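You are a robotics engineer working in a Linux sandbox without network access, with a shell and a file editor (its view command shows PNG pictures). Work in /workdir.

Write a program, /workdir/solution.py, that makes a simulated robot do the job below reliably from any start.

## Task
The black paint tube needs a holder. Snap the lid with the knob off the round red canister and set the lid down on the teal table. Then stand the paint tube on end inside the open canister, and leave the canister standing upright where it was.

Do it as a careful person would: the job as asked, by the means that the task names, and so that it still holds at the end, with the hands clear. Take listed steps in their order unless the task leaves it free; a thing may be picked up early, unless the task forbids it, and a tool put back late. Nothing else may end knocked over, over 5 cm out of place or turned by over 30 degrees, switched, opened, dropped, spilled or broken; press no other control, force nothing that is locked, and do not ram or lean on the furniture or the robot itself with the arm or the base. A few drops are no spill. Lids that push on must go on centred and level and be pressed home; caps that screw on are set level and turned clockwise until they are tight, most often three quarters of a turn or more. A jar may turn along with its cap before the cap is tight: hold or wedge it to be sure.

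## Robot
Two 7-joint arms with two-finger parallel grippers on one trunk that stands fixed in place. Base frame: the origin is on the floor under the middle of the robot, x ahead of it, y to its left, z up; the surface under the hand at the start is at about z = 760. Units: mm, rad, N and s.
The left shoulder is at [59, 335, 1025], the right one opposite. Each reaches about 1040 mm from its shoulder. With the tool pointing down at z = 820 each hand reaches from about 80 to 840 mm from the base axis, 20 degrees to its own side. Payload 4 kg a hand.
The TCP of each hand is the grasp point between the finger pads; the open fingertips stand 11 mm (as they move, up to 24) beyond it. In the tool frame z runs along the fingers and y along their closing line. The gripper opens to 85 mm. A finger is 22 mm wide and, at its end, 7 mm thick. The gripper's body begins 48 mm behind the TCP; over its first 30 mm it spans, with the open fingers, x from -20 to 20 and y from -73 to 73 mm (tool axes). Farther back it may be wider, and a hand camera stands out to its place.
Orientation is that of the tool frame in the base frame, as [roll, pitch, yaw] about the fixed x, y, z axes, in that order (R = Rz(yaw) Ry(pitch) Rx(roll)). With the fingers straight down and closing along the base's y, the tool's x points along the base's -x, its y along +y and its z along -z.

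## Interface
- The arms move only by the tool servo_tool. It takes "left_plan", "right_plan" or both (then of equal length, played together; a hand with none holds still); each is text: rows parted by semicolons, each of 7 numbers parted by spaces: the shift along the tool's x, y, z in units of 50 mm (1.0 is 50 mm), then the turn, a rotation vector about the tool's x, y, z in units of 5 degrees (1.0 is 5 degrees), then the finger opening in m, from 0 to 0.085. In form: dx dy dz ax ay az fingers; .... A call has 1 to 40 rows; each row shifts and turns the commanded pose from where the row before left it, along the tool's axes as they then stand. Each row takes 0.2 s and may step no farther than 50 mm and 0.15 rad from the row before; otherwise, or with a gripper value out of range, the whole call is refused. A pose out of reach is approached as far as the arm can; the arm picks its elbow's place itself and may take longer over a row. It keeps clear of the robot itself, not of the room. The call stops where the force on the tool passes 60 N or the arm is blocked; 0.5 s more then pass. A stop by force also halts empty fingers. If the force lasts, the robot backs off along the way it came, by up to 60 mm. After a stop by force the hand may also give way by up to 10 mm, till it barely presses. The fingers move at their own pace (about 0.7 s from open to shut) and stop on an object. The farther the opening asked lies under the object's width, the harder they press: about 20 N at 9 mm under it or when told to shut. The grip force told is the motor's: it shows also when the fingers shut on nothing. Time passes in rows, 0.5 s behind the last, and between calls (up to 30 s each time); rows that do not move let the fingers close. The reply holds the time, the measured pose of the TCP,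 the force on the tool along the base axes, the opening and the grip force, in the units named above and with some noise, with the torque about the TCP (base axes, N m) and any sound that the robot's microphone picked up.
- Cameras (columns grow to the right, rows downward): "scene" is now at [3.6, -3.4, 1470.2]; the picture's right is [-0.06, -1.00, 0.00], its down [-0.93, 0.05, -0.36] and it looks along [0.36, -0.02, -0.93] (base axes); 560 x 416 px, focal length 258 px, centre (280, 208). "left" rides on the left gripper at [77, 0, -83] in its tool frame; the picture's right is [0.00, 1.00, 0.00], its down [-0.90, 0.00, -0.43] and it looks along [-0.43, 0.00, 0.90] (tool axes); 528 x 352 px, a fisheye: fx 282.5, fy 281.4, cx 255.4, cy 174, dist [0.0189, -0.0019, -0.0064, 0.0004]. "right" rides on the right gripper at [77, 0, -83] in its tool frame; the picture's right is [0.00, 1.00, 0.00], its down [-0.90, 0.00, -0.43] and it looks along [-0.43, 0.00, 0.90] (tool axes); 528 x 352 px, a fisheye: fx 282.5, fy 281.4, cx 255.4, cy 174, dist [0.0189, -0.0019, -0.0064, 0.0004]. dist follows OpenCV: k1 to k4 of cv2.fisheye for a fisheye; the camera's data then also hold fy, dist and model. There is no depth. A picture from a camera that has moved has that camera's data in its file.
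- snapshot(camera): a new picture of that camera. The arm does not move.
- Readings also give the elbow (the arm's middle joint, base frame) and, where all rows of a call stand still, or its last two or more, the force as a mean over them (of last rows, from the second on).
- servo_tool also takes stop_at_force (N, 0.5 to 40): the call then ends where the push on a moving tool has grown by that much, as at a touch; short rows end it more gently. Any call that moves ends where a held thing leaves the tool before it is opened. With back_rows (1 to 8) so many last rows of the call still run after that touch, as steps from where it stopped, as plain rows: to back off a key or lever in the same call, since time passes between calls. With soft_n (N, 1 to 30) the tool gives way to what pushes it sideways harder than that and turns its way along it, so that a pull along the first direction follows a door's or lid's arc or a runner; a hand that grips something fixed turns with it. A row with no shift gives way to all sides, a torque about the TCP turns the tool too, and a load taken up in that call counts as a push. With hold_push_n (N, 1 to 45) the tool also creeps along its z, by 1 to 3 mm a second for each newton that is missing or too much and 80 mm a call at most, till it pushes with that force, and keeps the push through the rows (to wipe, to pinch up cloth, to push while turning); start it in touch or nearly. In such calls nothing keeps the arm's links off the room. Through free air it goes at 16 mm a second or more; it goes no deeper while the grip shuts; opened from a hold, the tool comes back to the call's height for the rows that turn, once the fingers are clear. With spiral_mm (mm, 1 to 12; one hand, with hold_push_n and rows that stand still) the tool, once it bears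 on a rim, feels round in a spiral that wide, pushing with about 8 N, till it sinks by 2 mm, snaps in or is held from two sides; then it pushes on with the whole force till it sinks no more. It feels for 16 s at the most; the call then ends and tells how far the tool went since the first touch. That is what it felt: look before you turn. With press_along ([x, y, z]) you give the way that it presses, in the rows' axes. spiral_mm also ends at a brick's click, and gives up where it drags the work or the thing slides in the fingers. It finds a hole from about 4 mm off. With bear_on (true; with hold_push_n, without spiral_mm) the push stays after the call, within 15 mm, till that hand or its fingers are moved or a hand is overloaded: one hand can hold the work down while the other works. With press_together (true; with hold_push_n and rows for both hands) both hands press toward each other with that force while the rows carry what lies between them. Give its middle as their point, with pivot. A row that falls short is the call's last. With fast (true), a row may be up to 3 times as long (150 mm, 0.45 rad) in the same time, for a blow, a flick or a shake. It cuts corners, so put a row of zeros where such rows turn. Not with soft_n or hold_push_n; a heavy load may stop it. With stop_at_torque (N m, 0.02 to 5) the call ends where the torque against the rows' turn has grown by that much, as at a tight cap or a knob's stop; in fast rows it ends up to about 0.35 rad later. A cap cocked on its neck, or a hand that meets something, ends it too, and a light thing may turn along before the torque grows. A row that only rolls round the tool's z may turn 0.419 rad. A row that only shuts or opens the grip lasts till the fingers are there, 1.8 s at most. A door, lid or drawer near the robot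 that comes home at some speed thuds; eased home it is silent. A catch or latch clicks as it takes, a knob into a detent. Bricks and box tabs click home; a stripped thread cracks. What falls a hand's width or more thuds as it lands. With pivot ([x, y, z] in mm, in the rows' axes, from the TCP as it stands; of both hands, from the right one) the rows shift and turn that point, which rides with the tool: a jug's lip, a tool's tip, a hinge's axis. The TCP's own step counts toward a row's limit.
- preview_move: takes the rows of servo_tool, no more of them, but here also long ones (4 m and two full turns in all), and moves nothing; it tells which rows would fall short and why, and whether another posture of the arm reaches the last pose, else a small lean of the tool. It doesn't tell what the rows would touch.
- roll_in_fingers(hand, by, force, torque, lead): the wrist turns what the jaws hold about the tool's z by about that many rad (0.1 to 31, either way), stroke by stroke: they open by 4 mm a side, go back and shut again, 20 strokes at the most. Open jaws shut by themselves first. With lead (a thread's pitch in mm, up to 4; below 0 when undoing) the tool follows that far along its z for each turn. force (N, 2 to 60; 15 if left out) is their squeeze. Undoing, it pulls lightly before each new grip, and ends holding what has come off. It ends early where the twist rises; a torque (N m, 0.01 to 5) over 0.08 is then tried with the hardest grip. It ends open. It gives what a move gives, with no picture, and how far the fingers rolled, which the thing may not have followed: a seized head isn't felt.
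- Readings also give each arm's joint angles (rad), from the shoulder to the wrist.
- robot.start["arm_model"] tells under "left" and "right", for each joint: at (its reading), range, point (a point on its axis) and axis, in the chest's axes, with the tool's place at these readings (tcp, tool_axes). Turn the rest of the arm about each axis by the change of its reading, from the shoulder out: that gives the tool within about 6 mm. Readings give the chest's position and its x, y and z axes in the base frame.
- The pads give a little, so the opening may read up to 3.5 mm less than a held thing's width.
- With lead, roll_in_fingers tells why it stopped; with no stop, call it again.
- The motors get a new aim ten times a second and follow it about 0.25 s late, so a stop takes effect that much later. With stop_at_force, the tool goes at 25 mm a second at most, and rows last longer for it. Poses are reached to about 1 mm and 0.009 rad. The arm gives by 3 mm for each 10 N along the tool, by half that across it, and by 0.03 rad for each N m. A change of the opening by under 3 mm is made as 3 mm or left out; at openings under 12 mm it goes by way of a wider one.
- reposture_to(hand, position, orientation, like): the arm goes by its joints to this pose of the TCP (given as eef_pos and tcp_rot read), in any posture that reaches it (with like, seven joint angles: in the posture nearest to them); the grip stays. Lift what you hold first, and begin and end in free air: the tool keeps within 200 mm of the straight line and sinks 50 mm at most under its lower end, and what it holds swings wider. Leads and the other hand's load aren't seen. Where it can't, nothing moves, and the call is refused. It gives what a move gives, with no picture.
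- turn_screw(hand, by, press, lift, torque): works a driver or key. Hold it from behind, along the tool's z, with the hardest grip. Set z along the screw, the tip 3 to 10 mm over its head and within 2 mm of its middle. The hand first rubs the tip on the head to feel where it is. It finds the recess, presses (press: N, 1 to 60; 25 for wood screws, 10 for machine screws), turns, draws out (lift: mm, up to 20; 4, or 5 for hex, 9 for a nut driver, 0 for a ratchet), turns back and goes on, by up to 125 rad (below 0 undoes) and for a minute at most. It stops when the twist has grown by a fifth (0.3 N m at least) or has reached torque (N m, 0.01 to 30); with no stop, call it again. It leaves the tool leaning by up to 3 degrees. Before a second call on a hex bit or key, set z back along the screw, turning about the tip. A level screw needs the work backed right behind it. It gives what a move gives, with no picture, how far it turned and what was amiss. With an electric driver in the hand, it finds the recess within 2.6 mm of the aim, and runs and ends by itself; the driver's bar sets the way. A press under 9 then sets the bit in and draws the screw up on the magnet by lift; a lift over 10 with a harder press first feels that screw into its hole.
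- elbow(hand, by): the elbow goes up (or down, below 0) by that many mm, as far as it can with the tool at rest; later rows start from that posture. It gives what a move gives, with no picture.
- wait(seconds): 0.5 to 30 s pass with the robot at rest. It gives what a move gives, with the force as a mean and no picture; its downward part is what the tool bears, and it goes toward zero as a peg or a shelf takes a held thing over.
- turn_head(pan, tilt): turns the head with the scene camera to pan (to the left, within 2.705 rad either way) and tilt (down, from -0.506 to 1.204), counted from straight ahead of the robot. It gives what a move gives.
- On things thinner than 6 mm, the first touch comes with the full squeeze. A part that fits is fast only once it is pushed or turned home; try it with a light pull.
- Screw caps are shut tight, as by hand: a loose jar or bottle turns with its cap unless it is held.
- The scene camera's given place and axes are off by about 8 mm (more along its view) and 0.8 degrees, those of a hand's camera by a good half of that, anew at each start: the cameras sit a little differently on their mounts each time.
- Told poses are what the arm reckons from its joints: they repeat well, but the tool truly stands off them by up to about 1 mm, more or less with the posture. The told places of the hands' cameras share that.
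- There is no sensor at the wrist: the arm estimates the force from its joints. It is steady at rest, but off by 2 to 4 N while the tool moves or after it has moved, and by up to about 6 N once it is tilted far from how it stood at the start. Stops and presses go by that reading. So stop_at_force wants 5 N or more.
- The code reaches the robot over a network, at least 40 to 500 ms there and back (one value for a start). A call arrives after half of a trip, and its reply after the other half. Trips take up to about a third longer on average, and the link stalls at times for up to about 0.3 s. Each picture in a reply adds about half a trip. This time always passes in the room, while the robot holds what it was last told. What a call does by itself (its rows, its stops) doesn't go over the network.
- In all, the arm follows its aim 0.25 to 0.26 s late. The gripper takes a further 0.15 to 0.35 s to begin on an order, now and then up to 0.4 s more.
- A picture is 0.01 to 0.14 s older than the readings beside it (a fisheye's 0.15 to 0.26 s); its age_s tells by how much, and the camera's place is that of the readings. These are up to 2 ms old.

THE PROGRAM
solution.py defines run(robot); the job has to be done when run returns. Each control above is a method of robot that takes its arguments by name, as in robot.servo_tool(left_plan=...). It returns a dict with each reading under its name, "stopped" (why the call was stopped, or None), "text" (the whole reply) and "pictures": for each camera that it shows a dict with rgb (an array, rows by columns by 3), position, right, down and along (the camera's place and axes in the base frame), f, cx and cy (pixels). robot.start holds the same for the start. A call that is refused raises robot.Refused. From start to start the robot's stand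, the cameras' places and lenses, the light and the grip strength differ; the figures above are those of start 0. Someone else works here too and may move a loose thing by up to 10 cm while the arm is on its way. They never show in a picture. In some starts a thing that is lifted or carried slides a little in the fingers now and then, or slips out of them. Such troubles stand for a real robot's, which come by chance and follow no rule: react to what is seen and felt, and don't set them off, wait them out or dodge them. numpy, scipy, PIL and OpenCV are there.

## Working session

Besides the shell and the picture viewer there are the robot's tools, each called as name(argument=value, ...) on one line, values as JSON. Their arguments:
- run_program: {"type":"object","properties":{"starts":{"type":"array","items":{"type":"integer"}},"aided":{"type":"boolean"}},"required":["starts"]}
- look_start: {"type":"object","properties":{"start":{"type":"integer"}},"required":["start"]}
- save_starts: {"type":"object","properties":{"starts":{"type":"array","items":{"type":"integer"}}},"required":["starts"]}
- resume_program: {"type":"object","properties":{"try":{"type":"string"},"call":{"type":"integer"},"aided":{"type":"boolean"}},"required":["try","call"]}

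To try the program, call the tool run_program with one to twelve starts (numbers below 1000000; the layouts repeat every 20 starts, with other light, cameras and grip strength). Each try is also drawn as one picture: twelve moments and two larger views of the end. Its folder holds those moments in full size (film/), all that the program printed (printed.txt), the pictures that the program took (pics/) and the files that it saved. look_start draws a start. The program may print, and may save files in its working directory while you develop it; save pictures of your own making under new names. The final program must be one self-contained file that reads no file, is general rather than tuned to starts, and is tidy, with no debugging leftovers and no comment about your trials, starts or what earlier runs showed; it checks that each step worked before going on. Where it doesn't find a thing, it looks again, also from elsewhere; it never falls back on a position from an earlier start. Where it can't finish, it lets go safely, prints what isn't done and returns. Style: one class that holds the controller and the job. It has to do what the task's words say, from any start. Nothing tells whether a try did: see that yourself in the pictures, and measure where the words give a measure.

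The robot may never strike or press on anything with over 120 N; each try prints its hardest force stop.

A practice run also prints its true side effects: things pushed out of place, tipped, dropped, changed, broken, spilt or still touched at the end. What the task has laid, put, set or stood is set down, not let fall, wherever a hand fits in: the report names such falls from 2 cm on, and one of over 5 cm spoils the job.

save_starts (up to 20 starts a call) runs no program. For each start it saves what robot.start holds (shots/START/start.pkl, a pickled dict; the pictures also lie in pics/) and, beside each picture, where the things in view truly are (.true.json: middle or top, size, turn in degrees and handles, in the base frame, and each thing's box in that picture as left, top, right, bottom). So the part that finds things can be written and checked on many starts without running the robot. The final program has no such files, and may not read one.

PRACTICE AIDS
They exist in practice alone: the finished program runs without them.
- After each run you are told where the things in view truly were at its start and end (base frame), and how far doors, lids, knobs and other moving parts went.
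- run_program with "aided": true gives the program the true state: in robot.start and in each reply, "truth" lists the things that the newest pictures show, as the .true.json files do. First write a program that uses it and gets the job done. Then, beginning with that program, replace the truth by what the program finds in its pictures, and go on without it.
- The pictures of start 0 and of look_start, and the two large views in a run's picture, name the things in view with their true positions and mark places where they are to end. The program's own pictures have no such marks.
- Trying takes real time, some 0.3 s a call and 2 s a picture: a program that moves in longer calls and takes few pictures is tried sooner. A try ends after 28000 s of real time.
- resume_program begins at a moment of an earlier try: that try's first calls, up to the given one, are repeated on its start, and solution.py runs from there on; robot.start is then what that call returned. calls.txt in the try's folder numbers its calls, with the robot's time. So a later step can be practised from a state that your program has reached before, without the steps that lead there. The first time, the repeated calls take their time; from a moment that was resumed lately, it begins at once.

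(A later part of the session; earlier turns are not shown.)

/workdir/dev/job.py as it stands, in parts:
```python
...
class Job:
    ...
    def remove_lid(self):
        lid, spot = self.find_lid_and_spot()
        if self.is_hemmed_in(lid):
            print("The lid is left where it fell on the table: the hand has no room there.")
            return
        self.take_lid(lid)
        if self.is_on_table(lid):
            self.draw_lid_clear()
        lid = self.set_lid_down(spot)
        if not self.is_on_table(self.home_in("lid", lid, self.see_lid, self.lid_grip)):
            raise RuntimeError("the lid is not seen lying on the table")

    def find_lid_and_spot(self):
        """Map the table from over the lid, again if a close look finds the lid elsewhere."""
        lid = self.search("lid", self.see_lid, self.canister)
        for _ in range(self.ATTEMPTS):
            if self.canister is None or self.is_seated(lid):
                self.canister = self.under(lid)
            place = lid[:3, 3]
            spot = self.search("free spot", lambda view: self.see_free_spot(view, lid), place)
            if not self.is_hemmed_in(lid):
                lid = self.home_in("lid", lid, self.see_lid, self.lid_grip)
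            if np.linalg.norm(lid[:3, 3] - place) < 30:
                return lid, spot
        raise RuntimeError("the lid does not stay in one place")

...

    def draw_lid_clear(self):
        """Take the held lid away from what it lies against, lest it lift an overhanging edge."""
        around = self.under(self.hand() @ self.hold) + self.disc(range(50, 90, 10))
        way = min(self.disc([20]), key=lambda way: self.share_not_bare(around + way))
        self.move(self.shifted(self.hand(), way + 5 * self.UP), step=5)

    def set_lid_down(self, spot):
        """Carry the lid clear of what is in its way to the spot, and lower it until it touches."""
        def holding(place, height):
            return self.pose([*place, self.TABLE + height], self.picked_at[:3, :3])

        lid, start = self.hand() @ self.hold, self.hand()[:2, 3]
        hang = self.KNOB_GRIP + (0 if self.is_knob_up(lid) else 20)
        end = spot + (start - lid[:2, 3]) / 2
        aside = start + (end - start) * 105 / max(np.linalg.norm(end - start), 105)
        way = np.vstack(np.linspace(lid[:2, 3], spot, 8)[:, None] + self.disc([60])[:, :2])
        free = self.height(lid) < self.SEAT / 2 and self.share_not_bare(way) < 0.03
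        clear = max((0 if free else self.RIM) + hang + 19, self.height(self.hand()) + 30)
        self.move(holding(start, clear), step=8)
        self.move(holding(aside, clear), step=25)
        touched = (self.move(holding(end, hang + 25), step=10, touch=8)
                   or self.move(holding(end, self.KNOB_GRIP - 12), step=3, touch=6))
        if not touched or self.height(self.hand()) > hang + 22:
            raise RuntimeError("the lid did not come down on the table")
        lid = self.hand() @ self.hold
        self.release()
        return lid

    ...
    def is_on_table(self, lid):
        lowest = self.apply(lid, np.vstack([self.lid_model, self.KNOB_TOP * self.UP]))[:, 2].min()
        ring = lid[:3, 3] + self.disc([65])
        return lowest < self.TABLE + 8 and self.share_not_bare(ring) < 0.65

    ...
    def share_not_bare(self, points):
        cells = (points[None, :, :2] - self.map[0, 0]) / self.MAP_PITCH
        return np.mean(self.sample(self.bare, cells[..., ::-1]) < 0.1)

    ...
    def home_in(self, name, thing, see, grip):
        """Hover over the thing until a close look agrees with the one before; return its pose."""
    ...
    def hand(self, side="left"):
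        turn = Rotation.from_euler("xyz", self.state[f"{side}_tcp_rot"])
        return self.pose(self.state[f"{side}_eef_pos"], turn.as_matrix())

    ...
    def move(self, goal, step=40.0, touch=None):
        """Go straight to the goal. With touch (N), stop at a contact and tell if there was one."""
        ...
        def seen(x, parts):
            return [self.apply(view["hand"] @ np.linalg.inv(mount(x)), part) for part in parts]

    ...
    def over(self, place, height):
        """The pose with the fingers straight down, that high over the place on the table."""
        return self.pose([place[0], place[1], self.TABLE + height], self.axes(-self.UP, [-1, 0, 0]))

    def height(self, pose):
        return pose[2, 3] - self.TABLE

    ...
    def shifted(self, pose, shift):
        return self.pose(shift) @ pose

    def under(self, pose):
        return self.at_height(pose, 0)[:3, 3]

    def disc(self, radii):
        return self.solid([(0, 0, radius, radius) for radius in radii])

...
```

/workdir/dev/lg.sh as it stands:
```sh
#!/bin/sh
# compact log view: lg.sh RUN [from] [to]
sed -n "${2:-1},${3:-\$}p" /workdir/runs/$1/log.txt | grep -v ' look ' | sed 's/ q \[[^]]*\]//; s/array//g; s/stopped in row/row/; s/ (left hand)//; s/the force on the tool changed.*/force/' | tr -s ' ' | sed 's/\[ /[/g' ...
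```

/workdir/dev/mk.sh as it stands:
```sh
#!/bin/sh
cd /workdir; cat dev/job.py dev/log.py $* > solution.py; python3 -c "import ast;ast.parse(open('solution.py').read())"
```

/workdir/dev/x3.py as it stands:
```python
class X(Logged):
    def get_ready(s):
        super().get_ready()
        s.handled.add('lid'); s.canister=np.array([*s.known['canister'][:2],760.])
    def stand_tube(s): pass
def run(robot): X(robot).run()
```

```bash
cd /workdir && sh dev/lg.sh 051_start19 | grep -v 'see_level_lid None\| repo ' | cut -c1-120 | head -190
```

```text
 TRUE canister [320. 109. 800. 0. 90.]
 TRUE paint tube [279. -140. 775. 1. 160.]
 TRUE lid [464. 197. 782. 142. -11.]
 TRUE stapler [320. 330. 776. 0. 110.]
 TRUE gift box [518. 359. 808. 0. 97.]
t=28.2 play [321. 109.3 1080.1] [-0.0, -0.0, -1.0] gap 85.3 
t=29.0 play [321. 109.3 1080.1] [-0.0, -0.0, -1.0] gap 85.3 
 see_fallen_lid (([461.5, 184.4, 797.4]), ([5.6, 31.8, -47.3]), 80.0)
 spot [444. 148.]
t=41.3 play [505.3 176.6 950.4] [0.01, 0.0, -1.0] gap 85.3 
t=42.3 play [505. 176.5 890.5] [-0.0, 0.0, -1.0] gap 85.3 
 see_fallen_lid (([461.9, 184.8, 797.7]), ([4.8, 30.7, -48.2]), 81.2)
 take [505.8 177.4 810.8] yaw 80 crowd 0.0 ontable True
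t=45.6 play [505.9 177.6 855.9] [-0.0, -0.01, -1.0] gap 36.7 
t=48.3 play [506.1 177.9 810.5] [-0.0, 0.0, -1.0] gap 36.7 
 TRUE lid [469. 197. 782. 142. -10.]
t=50.2 play [506.5 177.1 811.8] [-0.0, 0.01, -1.0] gap 2.5 
 TRUE lid [462. 201. 782. 143. -14.]
t=51.8 play [526.2 177.3 816.4] [0.0, 0.0, -1.0] gap 2.2 
 TRUE lid [484. 202. 782. 144. -16.]
t=55.3 play [526.2 178. 928.5] [-0.0, 0.01, -1.0] gap 1.4 
 TRUE lid [486. 204. 890. 144. -18.]
t=56.6 play [465.6 143.6 927.7] [-0.01, 0.01, -1.0] gap 1.4 
 TRUE lid [425. 170. 889. 144. -18.]
t=60.2 play [466.7 144.2 854. ] [-0.0, 0.01, -1.0] gap 1.4 
 TRUE lid [426. 171. 815. 144. -18.]
t=65.0 play [466.7 144.9 803. ] [-0.0, 0.01, -1.0] gap 3.2 ['row 20: force
 TRUE lid [421. 168. 782. 143. -15.]
t=67.8 play [466.4 144.9 802.4] [-0.0, 0.01, -1.0] gap 26.6 
t=69.3 play [466.7 145.2 950. ] [-0.0, 0.01, -1.0] gap 26.6 
t=70.6 play [466.7 145.6 950.4] [-0.01, 0.0, -1.0] gap 85.3 
t=71.7 play [465.7 144.4 881.9] [0.0, -0.0, -1.0] gap 85.3 
 see_fallen_lid None
t=74.5 play [465.4 144.5 1010.6] [0.01, -0.0, -1.0] gap 85.3 
 see_fallen_lid (([426.1, 155.9, 798.5]), ([-11.6, 28.9, -48.1]), 111.9)
t=88.1 play [467.4 171.4 950.1] [-0.0, -0.0, -1.0] gap 85.3 
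t=89.1 play [467.4 171.8 890.8] [0.0, 0.01, -1.0] gap 85.3 
 see_fallen_lid (([426.5, 156.5, 797.8]), ([-15.4, 27.7, -47.7]), 119.0)
t=92.2 play [468.1 172.2 950.9] [0.01, 0.0, -1.0] gap 85.3 
t=93.3 play [464.7 178.3 949.1] [0.0, -0.0, -1.0] gap 85.3 
t=94.3 play [464.4 178.8 892.2] [-0.0, 0.0, -1.0] gap 85.3 
 see_fallen_lid (([409.6, 148.4, 785. ]), ([14.6, -31.6, 45.5]), -65.2)
t=97.3 play [464.7 178.7 1010.3] [0.0, -0.0, -1.0] gap 85.3 
t=104.4 play [421.8 121.3 948.8] [-0.26, 0.55, -0.79] gap 85.3 
t=105.5 play [421.5 122. 904.1] [-0.26, 0.55, -0.79] gap 85.3 
 see_fallen_lid (([426.4, 155.8, 798.5]), ([-14.8, 30.2, -46.4]), 116.1)
t=108.6 play [421.5 122.5 1011.4] [-0.25, 0.55, -0.8] gap 85.3 
t=115.7 play [464. 176.1 949.1] [-0.0, -0.0, -1.0] gap 85.3 
t=116.8 play [465.3 177.7 893.7] [0.0, 0.01, -1.0] gap 85.3 
 see_fallen_lid (([409.7, 147.2, 782. ]), ([14.8, -30.4, 46.3]), -64.0)
t=119.9 play [466.3 177.9 1011.1] [0.0, 0.0, -1.0] gap 85.3 
t=127.1 play [421.8 121.6 950.4] [-0.26, 0.53, -0.81] gap 85.3 
t=128.1 play [422.4 121.5 901.3] [-0.26, 0.53, -0.81] gap 85.3 
 see_fallen_lid (([426.8, 155.6, 798.8]), ([-15.3, 30.6, -45.9]), 116.5)
LETGO
t=131.2 play [422.4 121.5 970.5] [-0.26, 0.52, -0.81] gap 85.3 
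t=132.2 play [422.7 121.8 1009.5] [-0.26, 0.53, -0.81] gap 85.3 
 see_fallen_lid (([425.6, 156.6, 796.5]), ([-11.4, 31.5, -46.5]), 109.9)
 spot [440. 176.]
t=145.9 play [467.4 171.9 950. ] [-0.0, 0.01, -1.0] gap 85.3 
t=147.0 play [467.6 172. 889.7] [-0.0, -0.0, -1.0] gap 85.3 
 see_fallen_lid (([426.6, 156.8, 798.4]), ([-14.9, 28.4, -47.5]), 117.7)
t=150.0 play [467.8 172.2 951.2] [0.0, -0.0, -1.0] gap 85.3 
t=151.1 play [465.1 178.8 949.3] [-0.0, -0.0, -1.0] gap 85.3 
t=152.1 play [465.5 178. 892.8] [-0.0, 0.01, -1.0] gap 85.3 
 see_fallen_lid (([427.5, 154.9, 799.9]), ([-14.3, 32.3, -45.1]), 113.9)
t=154.9 play [465.6 178.9 950.5] [0.0, 0.0, -1.0] gap 85.3 
t=156.0 play [468.5 170.9 949.5] [-0.0, -0.0, -1.0] gap 85.3 
t=157.2 play [468.6 170.8 891.2] [-0.0, 0.0, -1.0] gap 85.3 
 see_fallen_lid (([427.6, 156.1, 799.2]), ([-17.1, 27.5, -47.2]), 121.9)
t=160.4 play [469. 171.4 951.3] [0.0, -0.0, -1.0] gap 85.3 
t=161.4 play [466.5 178.8 949.4] [-0.0, -0.0, -1.0] gap 85.3 
t=162.5 play [465.1 178.6 891.6] [-0.0, -0.0, -1.0] gap 85.3 
 see_fallen_lid (([427.8, 154.8, 800.1]), ([-14.6, 31.7, -45.4]), 114.8)
t=165.4 play [464.9 178.4 950.4] [0.0, 0.01, -1.0] gap 85.3 
t=166.5 play [468.8 171.2 950.1] [-0.0, -0.0, -1.0] gap 85.3 
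t=167.5 play [469.5 170.8 891.4] [-0.0, 0.0, -1.0] gap 85.3 
 see_fallen_lid (([427.7, 154.8, 800.1]), ([-14.5, 31.6, -45.5]), 114.7)
 take [469. 171.2 811.8] yaw 110 crowd 0.0 ontable True
t=171.3 play [468.3 171.7 857. ] [0.0, -0.0, -1.0] gap 36.4 
t=173.9 play [469.7 170.3 811.5] [-0.01, 0.0, -1.0] gap 36.4 
t=175.8 play [469.8 170.2 811.7] [-0.01, 0.0, -1.0] gap 2.9 
 TRUE lid [422. 167. 782. 142. -13.]
t=177.5 play [489.7 171.2 817.1] [-0.01, 0.0, -1.0] gap 2.9 
 TRUE lid [442. 168. 787. 142. -13.]
t=180.9 play [489.3 170.9 927.7] [-0.01, 0.0, -1.0] gap 2.9 
 TRUE lid [442. 168. 897. 142. -13.]
t=182.0 play [461.5 184. 928.2] [-0.0, 0.0, -1.0] gap 2.9 
 TRUE lid [414. 181. 898. 143. -13.]
t=185.6 play [461. 184. 853.1] [-0.01, -0.0, -1.0] gap 2.9 
 TRUE lid [414. 181. 823. 143. -14.]
t=187.6 play [460.9 183.5 829.4] [-0.01, 0.0, -1.0] gap 0.0 ['row 9: the held thing left the tool; the commanded pose is
 TRUE lid [418. 178. 782. 142. -4.]
t=190.6 play [460.9 183.5 829.5] [-0.01, 0.0, -1.0] gap 26.6 
LETGO
t=192.1 play [460.4 183.8 970.1] [-0.0, -0.0, -1.0] gap 26.6 
t=192.9 play [461.3 183.5 1010.2] [-0.0, -0.0, -1.0] gap 26.6 
t=195.0 play [461.2 183. 1010. ] [-0.01, 0.0, -1.0] gap 85.3 
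 see_fallen_lid None
 see_fallen_lid (([429.4, 180.1, 794.4]), ([-31.1, -5.9, -47.7]), -169.3)
 spot [440. 168.]
t=208.9 play [437.4 136. 950.1] [-0.0, 0.0, -1.0] gap 85.3 
t=209.9 play [437. 135.7 887.9] [0.0, -0.0, -1.0] gap 85.3 
 see_fallen_lid (([429.2, 180.5, 797.5]), ([-32.2, -6.3, -47. ]), -169.0)
 take [437.2 136.8 811.4] yaw 10 crowd 0.0 ontable True
t=213.1 play [436.9 137.3 856.2] [0.0, -0.0, -1.0] gap 36.7 
t=215.5 play [437.2 136.7 810.9] [-0.0, -0.0, -1.0] gap 36.7 
 TRUE lid [418. 171. 782. 142. 9.]
t=217.4 play [437.2 136.7 811. ] [0.0, -0.0, -1.0] gap 0.0 
 TRUE lid [417. 168. 782. 142. 13.]
t=219.0 play [437.2 136.7 811. ] [0.0, -0.0, -1.0] gap 24.1 
 TRUE lid [415. 161. 782. 142. 18.]
LETGO
t=220.5 play [437.1 136.3 970.6] [0.0, -0.0, -1.0] gap 24.1 
t=221.3 play [437.2 135.7 1010.6] [0.0, -0.0, -1.0] gap 24.1 
t=223.4 play [437.2 135.4 1010.2] [0.0, -0.0, -1.0] gap 85.0 
 see_fallen_lid None
 see_fallen_lid (([424.2, 153.1, 795.3]), ([-24.6, 21.5, -47.1]), 138.8)
 spot [436. 184.]
t=239.8 play [452.9 187.2 949.8] [-0.0, 0.01, -1.0] gap 85.0 
t=240.9 play [452.5 186.1 889.5] [0.0, -0.0, -1.0] gap 85.0 
 see_fallen_lid (([425.6, 153.9, 797.1]), ([-25.8, 17.5, -48.1]), 145.8)
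t=244.3 play [452.9 187.2 1010.2] [0.0, -0.0, -1.0] gap 85.0 
t=254.3 play [448.3 191.9 950.2] [-0.0, 0.0, -1.0] gap 85.0 
t=255.4 play [448.7 191.3 891.9] [-0.0, -0.0, -1.0] gap 85.0 
 see_fallen_lid None
t=257.7 play [448.2 191.7 1011. ] [0.0, -0.0, -1.0] gap 85.0 
 see_fallen_lid (([424.3, 153.5, 796.4]), ([-26.1, 19.3, -47.2]), 143.5)
t=263.3 play [447.8 191. 950.3] [-0.01, 0.0, -1.0] gap 85.0 
t=264.3 play [448.1 190.9 892. ] [0.0, 0.0, -1.0] gap 85.0 
 see_fallen_lid (([424.3, 153.4, 797.5]), ([-26.3, 19.5, -47.1]), 143.4)
 take [448. 191. 813.4] yaw -30 crowd 0.0 ontable True
t=267.3 play [448.2 191.9 858.9] [0.0, 0.0, -1.0] gap 36.0 
t=270.0 play [447.9 189.9 813. ] [0.0, 0.0, -1.0] gap 36.0 
 TRUE lid [416. 162. 782. 142. 17.]
t=271.9 play [447.8 189.9 812.9] [0.0, 0.0, -1.0] gap 3.2 
 TRUE lid [414. 159. 782. 142. 16.]
t=273.5 play [467.6 190.7 817.8] [0.0, 0.0, -1.0] gap 3.2 
 TRUE lid [434. 159. 787. 142. 16.]
t=275.4 play [467.5 190.2 870.4] [0.0, 0.0, -1.0] gap 0.0 ['row 7: the held thing left the tool; the commanded pose is n
 TRUE lid [415. 213. 782. 142. 4.]
t=278.4 play [467.6 190.2 870.3] [0.0, 0.0, -1.0] gap 26.6 
LETGO
t=279.6 play [467.3 190.7 970.7] [0.0, 0.0, -1.0] gap 26.6 
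t=280.5 play [466.9 191.2 1009.5] [0.0, 0.0, -1.0] gap 26.6 
t=282.5 play [467. 190.9 1009.3] [0.0, 0.0, -1.0] gap 85.3 
 see_fallen_lid None
 see_fallen_lid None
 see_fallen_lid (([409.3, 223.6, 793.5]), ([19.8, -24.4, -47.9]), -51.0)
 spot [432. 164.]
```

```bash
cd /workdir && python3 - <<'E'
s=open('dev/job.py').read()
def rep(a,b):
    global s
    assert s.count(a)==1,a
    s=s.replace(a,b)
rep('''        if self.is_on_table(lid):
            self.draw_lid_clear()
        lid = self.set_lid_down(spot)
        if not self.is_on_table(self.home_in("lid", lid, self.see_lid, self.lid_grip)):
''','''        if self.is_on_table(lid):
            lid = self.set_lid_down(self.draw_lid_clear(spot), over=0)
        else:
            lid = self.set_lid_down(spot, over=self.RIM)
        lid = self.home_in("lid", lid, self.see_lid, lambda at: self.over(at[:3, 3], self.KNOB_GRIP))
        if not self.is_on_table(lid):
'''.replace('''        lid = self.home_in("lid", lid, self.see_lid, lambda at: self.over(at[:3, 3], self.KNOB_GRIP))
''','''        lid = self.home_in("lid", lid, self.see_lid,
                           lambda seen: self.over(seen[:3, 3], self.KNOB_GRIP))
'''))
a=s[s.index('    def draw_lid_clear(self):'):s.index('        def holding(place, height):')]
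rep(a,'''    def draw_lid_clear(self, spot):
        """Take the held lid away from what it lies against, lest it lift an overhanging edge.
        Return the spot if the way there is bare, else the place that the lid has come to."""
        around = self.under(self.hand() @ self.hold) + self.disc(range(50, 90, 10))
        away = min(self.disc([20]), key=lambda away: self.share_not_bare(around + away))
        self.move(self.shifted(self.hand(), away + 5 * self.UP), step=5)
        here = (self.hand() + self.hand() @ self.hold)[:2, 3] / 2
        way = np.linspace(here, spot, 8)[:, None] + self.disc([60])[:, :2]
        return spot if self.share_not_bare(np.vstack(way)) < 0.03 else here

    def set_lid_down(self, spot, over):
        """Carry the lid over that height to the spot, and lower it until it touches."""
''')
rep('''        way = np.vstack(np.linspace(lid[:2, 3], spot, 8)[:, None] + self.disc([60])[:, :2])
        free = self.height(lid) < self.SEAT / 2 and self.share_not_bare(way) < 0.03
        clear = max((0 if free else self.RIM) + hang + 19, self.height(self.hand()) + 30)
''','''        clear = max(over + hang + 19, self.height(self.hand()) + 30)
''')
open('dev/job.py','w').write(s)
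E
sed -n 116,190p dev/job.py; awk 'length>100' dev/job.py; sh dev/mk.sh dev/x3.py
```

```text
                raise RuntimeError("the right arm could not be moved out of the way")
        self.mount = self.search("outline of the fingers", self.see_fingertips)

    def remove_lid(self):
        lid, spot = self.find_lid_and_spot()
        if self.is_hemmed_in(lid):
            print("The lid is left where it fell on the table: the hand has no room there.")
            return
        self.take_lid(lid)
        if self.is_on_table(lid):
            lid = self.set_lid_down(self.draw_lid_clear(spot), over=0)
        else:
            lid = self.set_lid_down(spot, over=self.RIM)
        lid = self.home_in("lid", lid, self.see_lid,
                           lambda seen: self.over(seen[:3, 3], self.KNOB_GRIP))
        if not self.is_on_table(lid):
            raise RuntimeError("the lid is not seen lying on the table")

    def find_lid_and_spot(self):
        """Map the table from over the lid, again if a close look finds the lid elsewhere."""
        lid = self.search("lid", self.see_lid, self.canister)
        for _ in range(self.ATTEMPTS):
            if self.canister is None or self.is_seated(lid):
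                self.canister = self.under(lid)
            place = lid[:3, 3]
            spot = self.search("free spot", lambda view: self.see_free_spot(view, lid), place)
            if not self.is_hemmed_in(lid):
                lid = self.home_in("lid", lid, self.see_lid, self.lid_grip)
            if np.linalg.norm(lid[:3, 3] - place) < 30:
                return lid, spot
        raise RuntimeError("the lid does not stay in one place")

    def take_lid(self, lid):
        if self.is_knob_up(lid):
            self.reach(self.lid_grip(lid), 50)
            self.confirm("lid", lid, self.see_knob, 6)
            self.grasp("lid", lid, 18.5, 25)
        else:
            self.reach(self.lid_grip(lid), 36)
            self.grasp("lid", lid, 0.6, 12)

    def draw_lid_clear(self, spot):
        """Take the held lid away from what it lies against, lest it lift an overhanging edge.
        Return the spot if the way there is bare, else the place that the lid has come to."""
        around = self.under(self.hand() @ self.hold) + self.disc(range(50, 90, 10))
        away = min(self.disc([20]), key=lambda away: self.share_not_bare(around + away))
        self.move(self.shifted(self.hand(), away + 5 * self.UP), step=5)
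        here = (self.hand() + self.hand() @ self.hold)[:2, 3] / 2
        way = np.linspace(here, spot, 8)[:, None] + self.disc([60])[:, :2]
        return spot if self.share_not_bare(np.vstack(way)) < 0.03 else here

    def set_lid_down(self, spot, over):
        """Carry the lid over that height to the spot, and lower it until it touches."""
        def holding(place, height):
            return self.pose([*place, self.TABLE + height], self.picked_at[:3, :3])

        lid, start = self.hand() @ self.hold, self.hand()[:2, 3]
        hang = self.KNOB_GRIP + (0 if self.is_knob_up(lid) else 20)
        end = spot + (start - lid[:2, 3]) / 2
        aside = start + (end - start) * 105 / max(np.linalg.norm(end - start), 105)
        clear = max(over + hang + 19, self.height(self.hand()) + 30)
        self.move(holding(start, clear), step=8)
        self.move(holding(aside, clear), step=25)
        touched = (self.move(holding(end, hang + 25), step=10, touch=8)
                   or self.move(holding(end, self.KNOB_GRIP - 12), step=3, touch=6))
        if not touched or self.height(self.hand()) > hang + 22:
            raise RuntimeError("the lid did not come down on the table")
        lid = self.hand() @ self.hold
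        self.release()
        return lid

    def stand_tube(self):
        if "paint tube" in self.handled and self.tube_is_in_canister():
            return
        self.find_canister()
```

resume_program(try="032_start19", call=19, aided=true)

```text
start 19: the program ran to its end; ended at 82 s after 34 calls; force stops 0; side effects: none; picture: runs/053_start19/film.png
truly, at the start (base frame, mm): canister middle [320.0, 110.0, 800.0], turned 90.0 degrees; paint tube middle [279.0, -140.0, 775.0], turned 160.0 degrees; lid middle [320.0, 110.0, 848.0], turned 90.0 degrees; box lid middle [520.0, 350.0, 857.0], turned 102.0 degrees; stapler arm middle [320.0, 331.0, 801.0], turned to -0.0 degrees (shut 0.0, open 9.0); craft kit in cellophane middle [485.0, -81.0, 765.0], turned 66.0 degrees; gift box middle [520.0, 350.0, 808.0], turned 102.0 degrees; craft kit in cellophane middle [504.0, -208.0, 768.0], turned 68.0 degrees; stapler middle [320.0, 330.0, 776.0], turned 110.0 degrees; craft kit in cellophane middle [641.0, -127.0, 771.0], turned 66.0 degrees; craft kit in cellophane middle [627.0, -270.0, 773.0], turned 75.0 degrees
truly, at the end (base frame, mm): canister middle [320.0, 109.0, 800.0], turned 90.0 degrees; paint tube middle [279.0, -140.0, 775.0], turned 160.0 degrees; oval tin top [320.0, 109.0, 764.0], turned 90.0 degrees; lid middle [422.0, 164.0, 782.0], turned -9.0 degrees; stapler arm middle [320.0, 331.0, 801.0], turned to -0.0 degrees (shut 0.0, open 9.0); box lid middle [519.0, 358.0, 857.0], turned 97.0 degrees; gift box middle [518.0, 359.0, 808.0], turned 97.0 degrees; stapler middle [320.0, 330.0, 776.0], turned 110.0 degrees; craft kit in cellophane middle [485.0, -81.0, 765.0], turned 66.0 degrees; paper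 gift bag middle [411.0, -514.0, 874.0]; paper gift bag middle [508.0, -507.0, 874.0]; paper gift bag middle [434.0, -648.0, 874.0]; paper gift bag middle [587.0, -509.0, 874.0]; paper gift bag middle [508.0, -640.0, 874.0]; craft kit in cellophane middle [504.0, -208.0, 768.0], turned 68.0 degrees; craft kit in cellophane middle [641.0, -127.0, 771.0], turned 66.0 degrees
truly, parts that move: stapler arm turns from 0 (shut) to 9 (open) degrees: -0 at the start, -0 to -0 on the way, -0 at the end
Done: the lid lies on the table and the paint tube stands in the canister.
```

resume_program(try="021_start21", call=25, aided=true)

```text
start 21: the program ran to its end; ended at 140 s after 67 calls; force stops 0; side effects: none; picture: runs/054_start21/film.png
truly, at the start (base frame, mm): canister middle [420.0, 110.0, 800.0], turned 90.0 degrees; paint tube middle [379.0, -140.0, 775.0], turned 160.0 degrees; box lid middle [620.0, 350.0, 857.0], turned 102.0 degrees; stapler arm middle [419.0, 331.0, 801.0], turned to -0.0 degrees (shut 0.0, open 9.0); lid middle [420.0, 110.0, 848.0], turned 90.0 degrees; stapler middle [420.0, 330.0, 776.0], turned 110.0 degrees; gift box middle [620.0, 350.0, 808.0], turned 102.0 degrees; disc sander plug middle [482.0, 600.0, 845.0], turned 90.0 degrees; craft kit in cellophane middle [585.0, -81.0, 765.0], turned 66.0 degrees; craft kit in cellophane middle [604.0, -208.0, 768.0], turned 68.0 degrees
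truly, at the end (base frame, mm): canister middle [420.0, 110.0, 800.0], turned 90.0 degrees; paint tube middle [379.0, -140.0, 775.0], turned 160.0 degrees; oval tin top [420.0, 110.0, 764.0], turned 90.0 degrees; lid middle [545.0, 170.0, 782.0], turned 165.0 degrees; box lid middle [620.0, 350.0, 857.0], turned 102.0 degrees; gift box middle [620.0, 350.0, 808.0], turned 102.0 degrees; stapler arm middle [419.0, 331.0, 801.0], turned to -0.0 degrees (shut 0.0, open 9.0); stapler middle [420.0, 330.0, 776.0], turned 110.0 degrees; craft kit in cellophane middle [585.0, -81.0, 765.0], turned 66.0 degrees; paper gift bag middle [512.0, -514.0, 874.0]; paper gift bag middle [608.0, -506.0, 874.0]; paper gift bag middle [534.0, -647.0, 874.0]; disc sander cord middle [643.0, 572.0, 768.0]; craft kit in cellophane middle [741.0, -127.0, 771.0], turned 66.0 degrees; craft kit in cellophane middle [604.0, -208.0, 768.0], turned 68.0 degrees; disc sander plug middle [482.0, 600.0, 845.0], turned 90.0 degrees
truly, parts that move: stapler arm turns from 0 (shut) to 9 (open) degrees: -0 at the start, -0 to -0 on the way, -0 at the end
Setback: what the hand held has slipped out
Done: the lid lies on the table and the paint tube stands in the canister.
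```

resume_program(try="031_start21", call=22, aided=true)

```text
start 21: the program ran to its end; ended at 115 s after 51 calls; force stops 0; side effects: none; picture: runs/055_start21/film.png
truly, at the start (base frame, mm): canister middle [420.0, 110.0, 800.0], turned 90.0 degrees; paint tube middle [379.0, -140.0, 775.0], turned 160.0 degrees; box lid middle [620.0, 350.0, 857.0], turned 102.0 degrees; stapler arm middle [419.0, 331.0, 801.0], turned to -0.0 degrees (shut 0.0, open 9.0); lid middle [420.0, 110.0, 848.0], turned 90.0 degrees; stapler middle [420.0, 330.0, 776.0], turned 110.0 degrees; gift box middle [620.0, 350.0, 808.0], turned 102.0 degrees; disc sander plug middle [482.0, 600.0, 845.0], turned 90.0 degrees; craft kit in cellophane middle [585.0, -81.0, 765.0], turned 66.0 degrees; craft kit in cellophane middle [604.0, -208.0, 768.0], turned 68.0 degrees
truly, at the end (base frame, mm): canister middle [420.0, 110.0, 800.0], turned 90.0 degrees; paint tube middle [379.0, -140.0, 775.0], turned 160.0 degrees; oval tin top [420.0, 110.0, 764.0], turned 90.0 degrees; lid middle [544.0, 153.0, 783.0], turned -21.0 degrees; box lid middle [620.0, 350.0, 857.0], turned 102.0 degrees; gift box middle [620.0, 350.0, 808.0], turned 102.0 degrees; stapler arm middle [419.0, 331.0, 801.0], turned to -0.0 degrees (shut 0.0, open 9.0); stapler middle [420.0, 330.0, 776.0], turned 110.0 degrees; craft kit in cellophane middle [585.0, -81.0, 765.0], turned 66.0 degrees; paper gift bag middle [512.0, -514.0, 874.0]; paper gift bag middle [608.0, -506.0, 874.0]; paper gift bag middle [534.0, -647.0, 874.0]; craft kit in cellophane middle [741.0, -127.0, 771.0], turned 66.0 degrees; craft kit in cellophane middle [604.0, -208.0, 768.0], turned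 68.0 degrees; disc sander cord middle [643.0, 572.0, 768.0]; disc sander plug middle [482.0, 600.0, 845.0], turned 90.0 degrees
truly, parts that move: stapler arm turns from 0 (shut) to 9 (open) degrees: -0 at the start, -0 to -0 on the way, -0 at the end
Setback: what the hand held has slipped out
Done: the lid lies on the table and the paint tube stands in the canister.
```

resume_program(try="044_start35", call=41, aided=true)

```text
start 35: the program ran to its end; ended at 87 s after 26 calls; force stops 0; side effects: none; picture: runs/056_start35/film.png
truly, at the start (base frame, mm): canister middle [370.0, 110.0, 800.0], turned 90.0 degrees; paint tube middle [329.0, -140.0, 775.0], turned 160.0 degrees; box lid middle [570.0, 350.0, 857.0], turned 102.0 degrees; lid middle [370.0, 110.0, 848.0], turned 90.0 degrees; stapler arm middle [369.0, 331.0, 801.0], turned to -0.0 degrees (shut 0.0, open 9.0); gift box middle [570.0, 350.0, 808.0], turned 102.0 degrees; stapler middle [370.0, 330.0, 776.0], turned 110.0 degrees; craft kit in cellophane middle [535.0, -81.0, 765.0], turned 66.0 degrees; craft kit in cellophane middle [554.0, -208.0, 768.0], turned 68.0 degrees; disc sander plug middle [432.0, 600.0, 845.0], turned 90.0 degrees; paper gift bag middle [462.0, -514.0, 874.0]; paper gift bag middle [558.0, -506.0, 874.0]; craft kit in cellophane middle [691.0, -127.0, 771.0], turned 66.0 degrees; disc sander cord middle [593.0, 572.0, 768.0]; craft kit in cellophane middle [677.0, -270.0, 773.0], turned 75.0 degrees
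truly, at the end (base frame, mm): canister middle [370.0, 110.0, 800.0], turned 90.0 degrees; paint tube middle [329.0, -140.0, 775.0], turned 160.0 degrees; oval tin top [370.0, 110.0, 764.0], turned 90.0 degrees; lid middle [484.0, 156.0, 782.0], turned 102.0 degrees; box lid middle [570.0, 351.0, 857.0], turned 102.0 degrees; stapler arm middle [369.0, 331.0, 801.0], turned to -0.0 degrees (shut 0.0, open 9.0); gift box middle [570.0, 351.0, 808.0], turned 102.0 degrees; stapler middle [370.0, 330.0, 776.0], turned 110.0 degrees; craft kit in cellophane middle [535.0, -81.0, 765.0], turned 66.0 degrees; paper gift bag middle [462.0, -514.0, 874.0]; paper gift bag middle [558.0, -506.0, 874.0]; paper gift bag middle [484.0, -647.0, 874.0]; paper gift bag middle [558.0, -639.0, 874.0]; craft kit in cellophane middle [554.0, -208.0, 768.0], turned 68.0 degrees; craft kit in cellophane middle [691.0, -127.0, 771.0], turned 66.0 degrees; paper gift bag middle [637.0, -508.0, 874.0]
truly, parts that move: stapler arm turns from 0 (shut) to 9 (open) degrees: -0 at the start, -0 to -0 on the way, -0 at the end
Done: the lid lies on the table and the paint tube stands in the canister.
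```

```bash
cd /workdir && for r in 053_start19 054_start21 055_start21; do echo == $r; sh dev/lg.sh $r | awk '/ take /{p=1} /gap 85|LETGO/{if(p&&/LETGO/)print; p=0} p' | sed 's/\] \[[^]]*\] gap/] gap/' | cut -c1-80 | paste -sd' ' | sed 's/ take /\n take /g' | cut -c1-1100; done
```

```text
== 053_start19

 take [506.1 176.6 811.5] yaw 80 crowd 0.0 ontable True t=45.7 play [506. 176.7 856.9] gap 36.7  t=48.4 play [506.2 177.2 811.9] gap 36.7   TRUE lid [466. 196. 782. 142. -10.] t=50.2 play [506.4 177.2 812. ] gap 3.2   TRUE lid [464. 197. 783. 142. -10.] t=51.9 play [526. 176.7 817. ] gap 3.2   TRUE lid [483. 197. 788. 142. -10.] t=53.4 play [526.1 176.8 848.5] gap 3.2   TRUE lid [484. 197. 819. 142. -10.] t=54.6 play [466.2 145.7 847.5] gap 3.2   TRUE lid [424. 166. 818. 142. -10.] t=55.5 play [466. 143.6 854.6] gap 3.2   TRUE lid [423. 164. 825. 142. -10.] t=59.8 play [466.4 143.4 810.4] gap 2.9 ['row 18: force  TRUE lid [423. 163. 782. 142. -10.] t=62.6 play [466.2 143.4 810.3] gap 26.6   TRUE lid [422. 164. 782. 142. -9.] t=64.4 play [465.9 144.2 1010.3] gap 26.6 
== 054_start21

 take [546.8 165.7 814. ] yaw 90 crowd 0.0 ontable True t=56.9 play [546.1 165.8 859.3] gap 36.5  t=59.5 play [546.7 166.4 813.6] gap 36.5   TRUE lid [503. 181. 782. 142. -94.] t=61.3 play [547.7 166.1 814.1] gap 2.4   TRUE lid [503. 181. 782. 142. -97.] t=62.9 play [566.6 172.9 819.2] gap 2.4   TRUE lid [522. 187. 787. 142. -97.] t=64.3 play [566.7 172.8 850. ] gap 4.1   TRUE lid [546. 192. 783. 147. -90.] t=65.1 play [577.8 168.3 848.8] gap 0.0 ['row 1: the held thing left the tool; t  TRUE lid [562. 193. 782. 174. -170.] t=68.0 play [577.7 168.1 848.8] gap 26.9   TRUE lid [563. 196. 782. 180. 167.] LETGO 
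 take [564. 150.6 815.4] yaw 0 crowd 0.0 ontable True t=108.6 play [563.6 150.9 860.5] gap 36.0  t=111.2 play [564.3 150.8 815.2] gap 36.0  t=113.0 play [564.3 150.8 815.5] gap 3.1   TRUE lid [564. 195. 782. 180. 166.] t=114.8 play [584.3 150.8 820.2] gap 3.1   TRUE lid [585. 195. 787. 180. 166.] t=116.2 play [584.2 150.9 850.4] gap 3.1   TRUE lid [585. 195. 817. 180. 166.] t=117.5 play [544.1 117.7 850.7] gap 3.1   TRUE lid [544. 162. 817. 179. 165.] t=118.3 play [544. 117.9 853.7] gap 3.1   TRUE lid [545. 162. 820. 180. 165.] t=122.2 play [544.8 117.2 813.9] gap 3.1 ['row 16: force  TRUE lid [545. 162. 782. 178. 165.] t=125.0 play [544.5 118.3 813.2] gap 26.9   TRUE lid [545. 170. 782. 180. 165.] t=126.4 play [544.3 118.5 950.3] gap 26.9 
== 055_start21

 take [584. 91.9 817.1] yaw 100 crowd 0.0 ontable True t=49.3 play [583.5 92.4 861.4] gap 42.5  t=51.8 play [584.4 90.6 817.3] gap 36.5  t=53.6 play [584.5 90.5 817.6] gap 3.1   TRUE lid [538. 89. 783. 163. -18.] t=55.2 play [603.4 90.8 822.4] gap 2.9   TRUE lid [558. 91. 783. 163. -18.] t=56.8 play [603.8 91.6 853.4] gap 0.0 ['row 4: the held thing left the tool; th  TRUE lid [562. 94. 783. 166. -20.] t=59.5 play [603.8 91.6 853.4] gap 26.9   TRUE lid [562. 99. 782. 180. -21.] LETGO 
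 take [562.9 143.7 818.1] yaw 0 crowd 0.0 ontable True t=83.3 play [563.5 144.6 862.2] gap 36.0  t=85.7 play [562.1 142.6 818.8] gap 36.0  t=87.7 play [562.2 142.7 819. ] gap 3.1  t=89.3 play [581.9 142.6 823.6] gap 3.1   TRUE lid [582. 99. 786. 179. -21.] t=90.7 play [582.4 143. 854.1] gap 3.1   TRUE lid [582. 99. 817. 180. -21.] t=91.9 play [543.6 201.5 853.7] gap 3.1   TRUE lid [543. 158. 816. 179. -21.] t=92.7 play [543. 201.8 853.2] gap 3.1   TRUE lid [542. 158. 815. 179. -21.] t=97.0 play [545.2 202.7 806.6] gap 4.8 ['row 19: force  TRUE lid [545. 155. 783. 163. -20.] t=99.9 play [544.8 201.7 804.9] gap 26.9   TRUE lid [544. 153. 783. 163. -21.] t=101.4 play [544.6 202.8 950.7] gap 26.9   TRUE lid [544. 153. 783. 164. -21.]
```

```bash
cd /workdir && cp dev/job.py solution.py && md5sum solution.py && python3 -m pyflakes solution.py 2>&1 | head; python3 -c "import ast;ast.parse(open('solution.py').read());print('ok')"
```

```text
b2fb666578c83e56106c0c536a09aeee  solution.py
python3.13: No module named pyflakes
ok
```

run_program(starts=[35,103,19,21,30,38])

```text
start 35: the program ran to its end; ended at 85 s after 57 calls; force stops 0; side effects: none; picture: runs/057_start35/film.png
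truly, at the start (base frame, mm): canister middle [370.0, 110.0, 800.0], turned 90.0 degrees; paint tube middle [329.0, -140.0, 775.0], turned 160.0 degrees; box lid middle [570.0, 350.0, 857.0], turned 102.0 degrees; lid middle [370.0, 110.0, 848.0], turned 90.0 degrees; stapler arm middle [369.0, 331.0, 801.0], turned to -0.0 degrees (shut 0.0, open 9.0); gift box middle [570.0, 350.0, 808.0], turned 102.0 degrees; stapler middle [370.0, 330.0, 776.0], turned 110.0 degrees; craft kit in cellophane middle [535.0, -81.0, 765.0], turned 66.0 degrees; craft kit in cellophane middle [554.0, -208.0, 768.0], turned 68.0 degrees; disc sander plug middle [432.0, 600.0, 845.0], turned 90.0 degrees; paper gift bag middle [462.0, -514.0, 874.0]; paper gift bag middle [558.0, -506.0, 874.0]; craft kit in cellophane middle [691.0, -127.0, 771.0], turned 66.0 degrees; disc sander cord middle [593.0, 572.0, 768.0]; craft kit in cellophane middle [677.0, -270.0, 773.0], turned 75.0 degrees
truly, at the end (base frame, mm): canister middle [370.0, 109.0, 800.0], turned 90.0 degrees; paint tube middle [367.0, 111.0, 833.0], turned -126.0 degrees; oval tin top [370.0, 109.0, 764.0], turned 90.0 degrees; stapler arm middle [369.0, 331.0, 801.0], turned to -0.0 degrees (shut 0.0, open 9.0); lid middle [548.0, 164.0, 782.0], turned 90.0 degrees; stapler middle [370.0, 330.0, 776.0], turned 110.0 degrees; box lid middle [570.0, 350.0, 857.0], turned 102.0 degrees; gift box middle [570.0, 350.0, 808.0], turned 102.0 degrees; paper gift bag middle [462.0, -514.0, 874.0]; paper gift bag middle [558.0, -506.0, 874.0]; paper gift bag middle [484.0, -647.0, 874.0]; craft kit in cellophane middle [535.0, -81.0, 765.0], turned 66.0 degrees; paper gift bag middle [558.0, -639.0, 874.0]; paper gift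 bag middle [637.0, -508.0, 874.0]; disc sander plug middle [432.0, 600.0, 845.0], turned 90.0 degrees
truly, parts that move: stapler arm turns from 0 (shut) to 9 (open) degrees: -0 at the start, -0 to -0 on the way, -0 at the end
Done: the lid lies on the table and the paint tube stands in the canister.

start 103: the program ran to its end; ended at 97 s after 57 calls; force stops 0; side effects: none; picture: runs/057_start103/film.png
truly, at the start (base frame, mm): canister middle [320.0, 110.0, 800.0], turned 90.0 degrees; paint tube middle [279.0, -140.0, 775.0], turned 160.0 degrees; box lid middle [520.0, 350.0, 857.0], turned 102.0 degrees; gift box middle [520.0, 350.0, 808.0], turned 102.0 degrees; craft kit in cellophane middle [485.0, -81.0, 765.0], turned 66.0 degrees; stapler arm middle [319.0, 331.0, 801.0], turned to -0.0 degrees (shut 0.0, open 9.0); craft kit in cellophane middle [504.0, -208.0, 768.0], turned 68.0 degrees; lid middle [320.0, 110.0, 848.0], turned 90.0 degrees; stapler middle [320.0, 330.0, 776.0], turned 110.0 degrees; disc sander plug middle [382.0, 600.0, 845.0], turned 90.0 degrees; craft kit in cellophane middle [641.0, -127.0, 771.0], turned 66.0 degrees; disc sander cord middle [543.0, 572.0, 768.0]; craft kit in cellophane middle [627.0, -270.0, 773.0], turned 75.0 degrees; paper gift bag middle [508.0, -506.0, 874.0]; paper gift bag middle [412.0, -514.0, 874.0]
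truly, at the end (base frame, mm): canister middle [319.0, 109.0, 800.0], turned 91.0 degrees; paint tube middle [318.0, 107.0, 833.0], turned -113.0 degrees; oval tin top [319.0, 109.0, 764.0], turned 91.0 degrees; stapler arm middle [319.0, 331.0, 801.0], turned to -0.0 degrees (shut 0.0, open 9.0); lid middle [496.0, 155.0, 782.0], turned 90.0 degrees; stapler middle [320.0, 330.0, 776.0], turned 110.0 degrees; box lid middle [520.0, 350.0, 857.0], turned 102.0 degrees; gift box middle [520.0, 350.0, 808.0], turned 102.0 degrees; paper gift bag middle [412.0, -514.0, 874.0]; paper gift bag middle [508.0, -506.0, 874.0]; paper gift bag middle [434.0, -647.0, 874.0]; paper gift bag middle [587.0, -508.0, 874.0]; paper gift bag middle [508.0, -639.0, 874.0]; craft kit in cellophane middle [485.0, -81.0, 765.0], turned 66.0 degrees; disc sander plug middle [382.0, 600.0, 845.0], turned 90.0 degrees; paper gift bag middle [583.0, -643.0, 874.0]
truly, parts that move: stapler arm turns from 0 (shut) to 9 (open) degrees: -0 at the start, -0 to -0 on the way, -0 at the end
Done: the lid lies on the table and the paint tube stands in the canister.

start 19: the program ran to its end; ended at 112 s after 77 calls; force stops 0; side effects: none; picture: runs/057_start19/film.png
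truly, at the start (base frame, mm): canister middle [320.0, 110.0, 800.0], turned 90.0 degrees; paint tube middle [279.0, -140.0, 775.0], turned 160.0 degrees; lid middle [320.0, 110.0, 848.0], turned 90.0 degrees; box lid middle [520.0, 350.0, 857.0], turned 102.0 degrees; stapler arm middle [320.0, 331.0, 801.0], turned to -0.0 degrees (shut 0.0, open 9.0); craft kit in cellophane middle [485.0, -81.0, 765.0], turned 66.0 degrees; gift box middle [520.0, 350.0, 808.0], turned 102.0 degrees; craft kit in cellophane middle [504.0, -208.0, 768.0], turned 68.0 degrees; stapler middle [320.0, 330.0, 776.0], turned 110.0 degrees; craft kit in cellophane middle [641.0, -127.0, 771.0], turned 66.0 degrees; craft kit in cellophane middle [627.0, -270.0, 773.0], turned 75.0 degrees
truly, at the end (base frame, mm): canister middle [320.0, 109.0, 800.0], turned 90.0 degrees; paint tube middle [317.0, 109.0, 833.0], turned -120.0 degrees; oval tin top [320.0, 109.0, 764.0], turned 90.0 degrees; stapler arm middle [320.0, 331.0, 801.0], turned to -0.0 degrees (shut 0.0, open 9.0); lid middle [448.0, 140.0, 782.0], turned 101.0 degrees; stapler middle [320.0, 330.0, 776.0], turned 110.0 degrees; box lid middle [520.0, 350.0, 857.0], turned 102.0 degrees; gift box middle [520.0, 350.0, 808.0], turned 102.0 degrees; paper gift bag middle [411.0, -514.0, 874.0]; paper gift bag middle [508.0, -507.0, 874.0]; paper gift bag middle [434.0, -648.0, 874.0]; paper gift bag middle [587.0, -509.0, 874.0]; paper gift bag middle [508.0, -640.0, 874.0]; craft kit in cellophane middle [485.0, -81.0, 765.0], turned 66.0 degrees; disc sander plug middle [382.0, 600.0, 845.0], turned 90.0 degrees; paper gift bag middle [583.0, -643.0, 874.0]
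truly, parts that move: stapler arm turns from 0 (shut) to 9 (open) degrees: -0 at the start, -0 to -0 on the way, -0 at the end
Setback: what the hand held has slipped out
Done: the lid lies on the table and the paint tube stands in the canister.

start 21: the program ran to its end; ended at 132 s after 84 calls; force stops 0; side effects: none; picture: runs/057_start21/film.png
truly, at the start (base frame, mm): canister middle [420.0, 110.0, 800.0], turned 90.0 degrees; paint tube middle [379.0, -140.0, 775.0], turned 160.0 degrees; box lid middle [620.0, 350.0, 857.0], turned 102.0 degrees; stapler arm middle [419.0, 331.0, 801.0], turned to -0.0 degrees (shut 0.0, open 9.0); lid middle [420.0, 110.0, 848.0], turned 90.0 degrees; stapler middle [420.0, 330.0, 776.0], turned 110.0 degrees; gift box middle [620.0, 350.0, 808.0], turned 102.0 degrees; disc sander plug middle [482.0, 600.0, 845.0], turned 90.0 degrees; craft kit in cellophane middle [585.0, -81.0, 765.0], turned 66.0 degrees; craft kit in cellophane middle [604.0, -208.0, 768.0], turned 68.0 degrees
truly, at the end (base frame, mm): canister middle [420.0, 111.0, 800.0], turned 90.0 degrees; paint tube middle [417.0, 112.0, 833.0], turned -121.0 degrees; oval tin top [420.0, 111.0, 764.0], turned 90.0 degrees; lid middle [523.0, 138.0, 782.0], turned 157.0 degrees; stapler arm middle [419.0, 331.0, 801.0], turned to -0.0 degrees (shut 0.0, open 9.0); stapler middle [420.0, 330.0, 776.0], turned 110.0 degrees; box lid middle [625.0, 351.0, 857.0], turned 104.0 degrees; gift box middle [624.0, 351.0, 808.0], turned 104.0 degrees; paper gift bag middle [512.0, -514.0, 874.0]; craft kit in cellophane middle [585.0, -81.0, 765.0], turned 66.0 degrees; paper gift bag middle [608.0, -506.0, 874.0]; paper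 gift bag middle [534.0, -647.0, 874.0]; paper gift bag middle [608.0, -639.0, 874.0]
truly, parts that move: stapler arm turns from 0 (shut) to 9 (open) degrees: -0 at the start, -0 to -0 on the way, -0 at the end
Setback: what the hand held has slipped out
Done: the lid lies on the table and the paint tube stands in the canister.

start 30: the program ran to its end; ended at 85 s after 57 calls; force stops 0; side effects: none; picture: runs/057_start30/film.png
truly, at the start (base frame, mm): canister middle [370.0, 110.0, 800.0], turned 90.0 degrees; paint tube middle [329.0, -140.0, 775.0], turned 160.0 degrees; box lid middle [570.0, 350.0, 857.0], turned 102.0 degrees; stapler arm middle [369.0, 331.0, 801.0], turned to -0.0 degrees (shut 0.0, open 9.0); lid middle [370.0, 110.0, 848.0], turned 90.0 degrees; gift box middle [570.0, 350.0, 808.0], turned 102.0 degrees; stapler middle [370.0, 330.0, 776.0], turned 110.0 degrees; craft kit in cellophane middle [535.0, -81.0, 765.0], turned 66.0 degrees; craft kit in cellophane middle [554.0, -208.0, 768.0], turned 68.0 degrees; disc sander plug middle [432.0, 600.0, 845.0], turned 90.0 degrees; disc sander cord middle [593.0, 572.0, 768.0]
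truly, at the end (base frame, mm): canister middle [370.0, 109.0, 800.0], turned 90.0 degrees; paint tube middle [367.0, 109.0, 833.0], turned -120.0 degrees; oval tin top [370.0, 109.0, 764.0], turned 90.0 degrees; stapler arm middle [369.0, 331.0, 801.0], turned to -0.0 degrees (shut 0.0, open 9.0); lid middle [546.0, 163.0, 782.0], turned 90.0 degrees; stapler middle [370.0, 330.0, 776.0], turned 110.0 degrees; box lid middle [570.0, 350.0, 857.0], turned 102.0 degrees; gift box middle [570.0, 350.0, 808.0], turned 102.0 degrees; paper gift bag middle [462.0, -514.0, 874.0]; paper gift bag middle [558.0, -506.0, 874.0]; paper gift bag middle [484.0, -647.0, 874.0]; craft kit in cellophane middle [535.0, -81.0, 765.0], turned 66.0 degrees; paper gift bag middle [558.0, -639.0, 874.0]; paper gift bag middle [637.0, -508.0, 874.0]; disc sander plug middle [432.0, 600.0, 845.0], turned 90.0 degrees
truly, parts that move: stapler arm turns from 0 (shut) to 9 (open) degrees: -0 at the start, -0 to -0 on the way, -0 at the end
Done: the lid lies on the table and the paint tube stands in the canister.

start 38: the program ran to its end; ended at 91 s after 57 calls; force stops 0; side effects: none; picture: runs/057_start38/film.png
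truly, at the start (base frame, mm): canister middle [320.0, 110.0, 800.0], turned 90.0 degrees; paint tube middle [279.0, -140.0, 775.0], turned 160.0 degrees; box lid middle [520.0, 350.0, 857.0], turned 102.0 degrees; craft kit in cellophane middle [485.0, -81.0, 765.0], turned 66.0 degrees; lid middle [320.0, 110.0, 848.0], turned 90.0 degrees; gift box middle [520.0, 350.0, 808.0], turned 102.0 degrees; craft kit in cellophane middle [504.0, -208.0, 768.0], turned 68.0 degrees; stapler arm middle [319.0, 331.0, 801.0], turned to -0.0 degrees (shut 0.0, open 9.0); stapler middle [320.0, 330.0, 776.0], turned 110.0 degrees; craft kit in cellophane middle [641.0, -127.0, 771.0], turned 66.0 degrees; disc sander plug middle [382.0, 600.0, 845.0], turned 90.0 degrees; craft kit in cellophane middle [627.0, -270.0, 773.0], turned 75.0 degrees; disc sander cord middle [543.0, 572.0, 768.0]
truly, at the end (base frame, mm): canister middle [320.0, 110.0, 800.0], turned 89.0 degrees; paint tube middle [319.0, 111.0, 833.0], turned -116.0 degrees; oval tin top [320.0, 110.0, 764.0], turned 89.0 degrees; stapler arm middle [319.0, 331.0, 801.0], turned to -0.0 degrees (shut 0.0, open 9.0); lid middle [491.0, 158.0, 782.0], turned 90.0 degrees; stapler middle [320.0, 330.0, 776.0], turned 110.0 degrees; box lid middle [520.0, 350.0, 857.0], turned 102.0 degrees; gift box middle [520.0, 350.0, 808.0], turned 102.0 degrees; paper gift bag middle [412.0, -514.0, 874.0]; paper gift bag middle [508.0, -506.0, 874.0]; paper gift bag middle [434.0, -647.0, 874.0]; paper gift bag middle [587.0, -508.0, 874.0]; paper gift bag middle [508.0, -639.0, 874.0]; craft kit in cellophane middle [485.0, -81.0, 765.0], turned 66.0 degrees; disc sander plug middle [382.0, 600.0, 845.0], turned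 90.0 degrees; paper gift bag middle [583.0, -643.0, 874.0]
truly, parts that move: stapler arm turns from 0 (shut) to 9 (open) degrees: -0 at the start, -0 to -0 on the way, -0 at the end
Done: the lid lies on the table and the paint tube stands in the canister.
```

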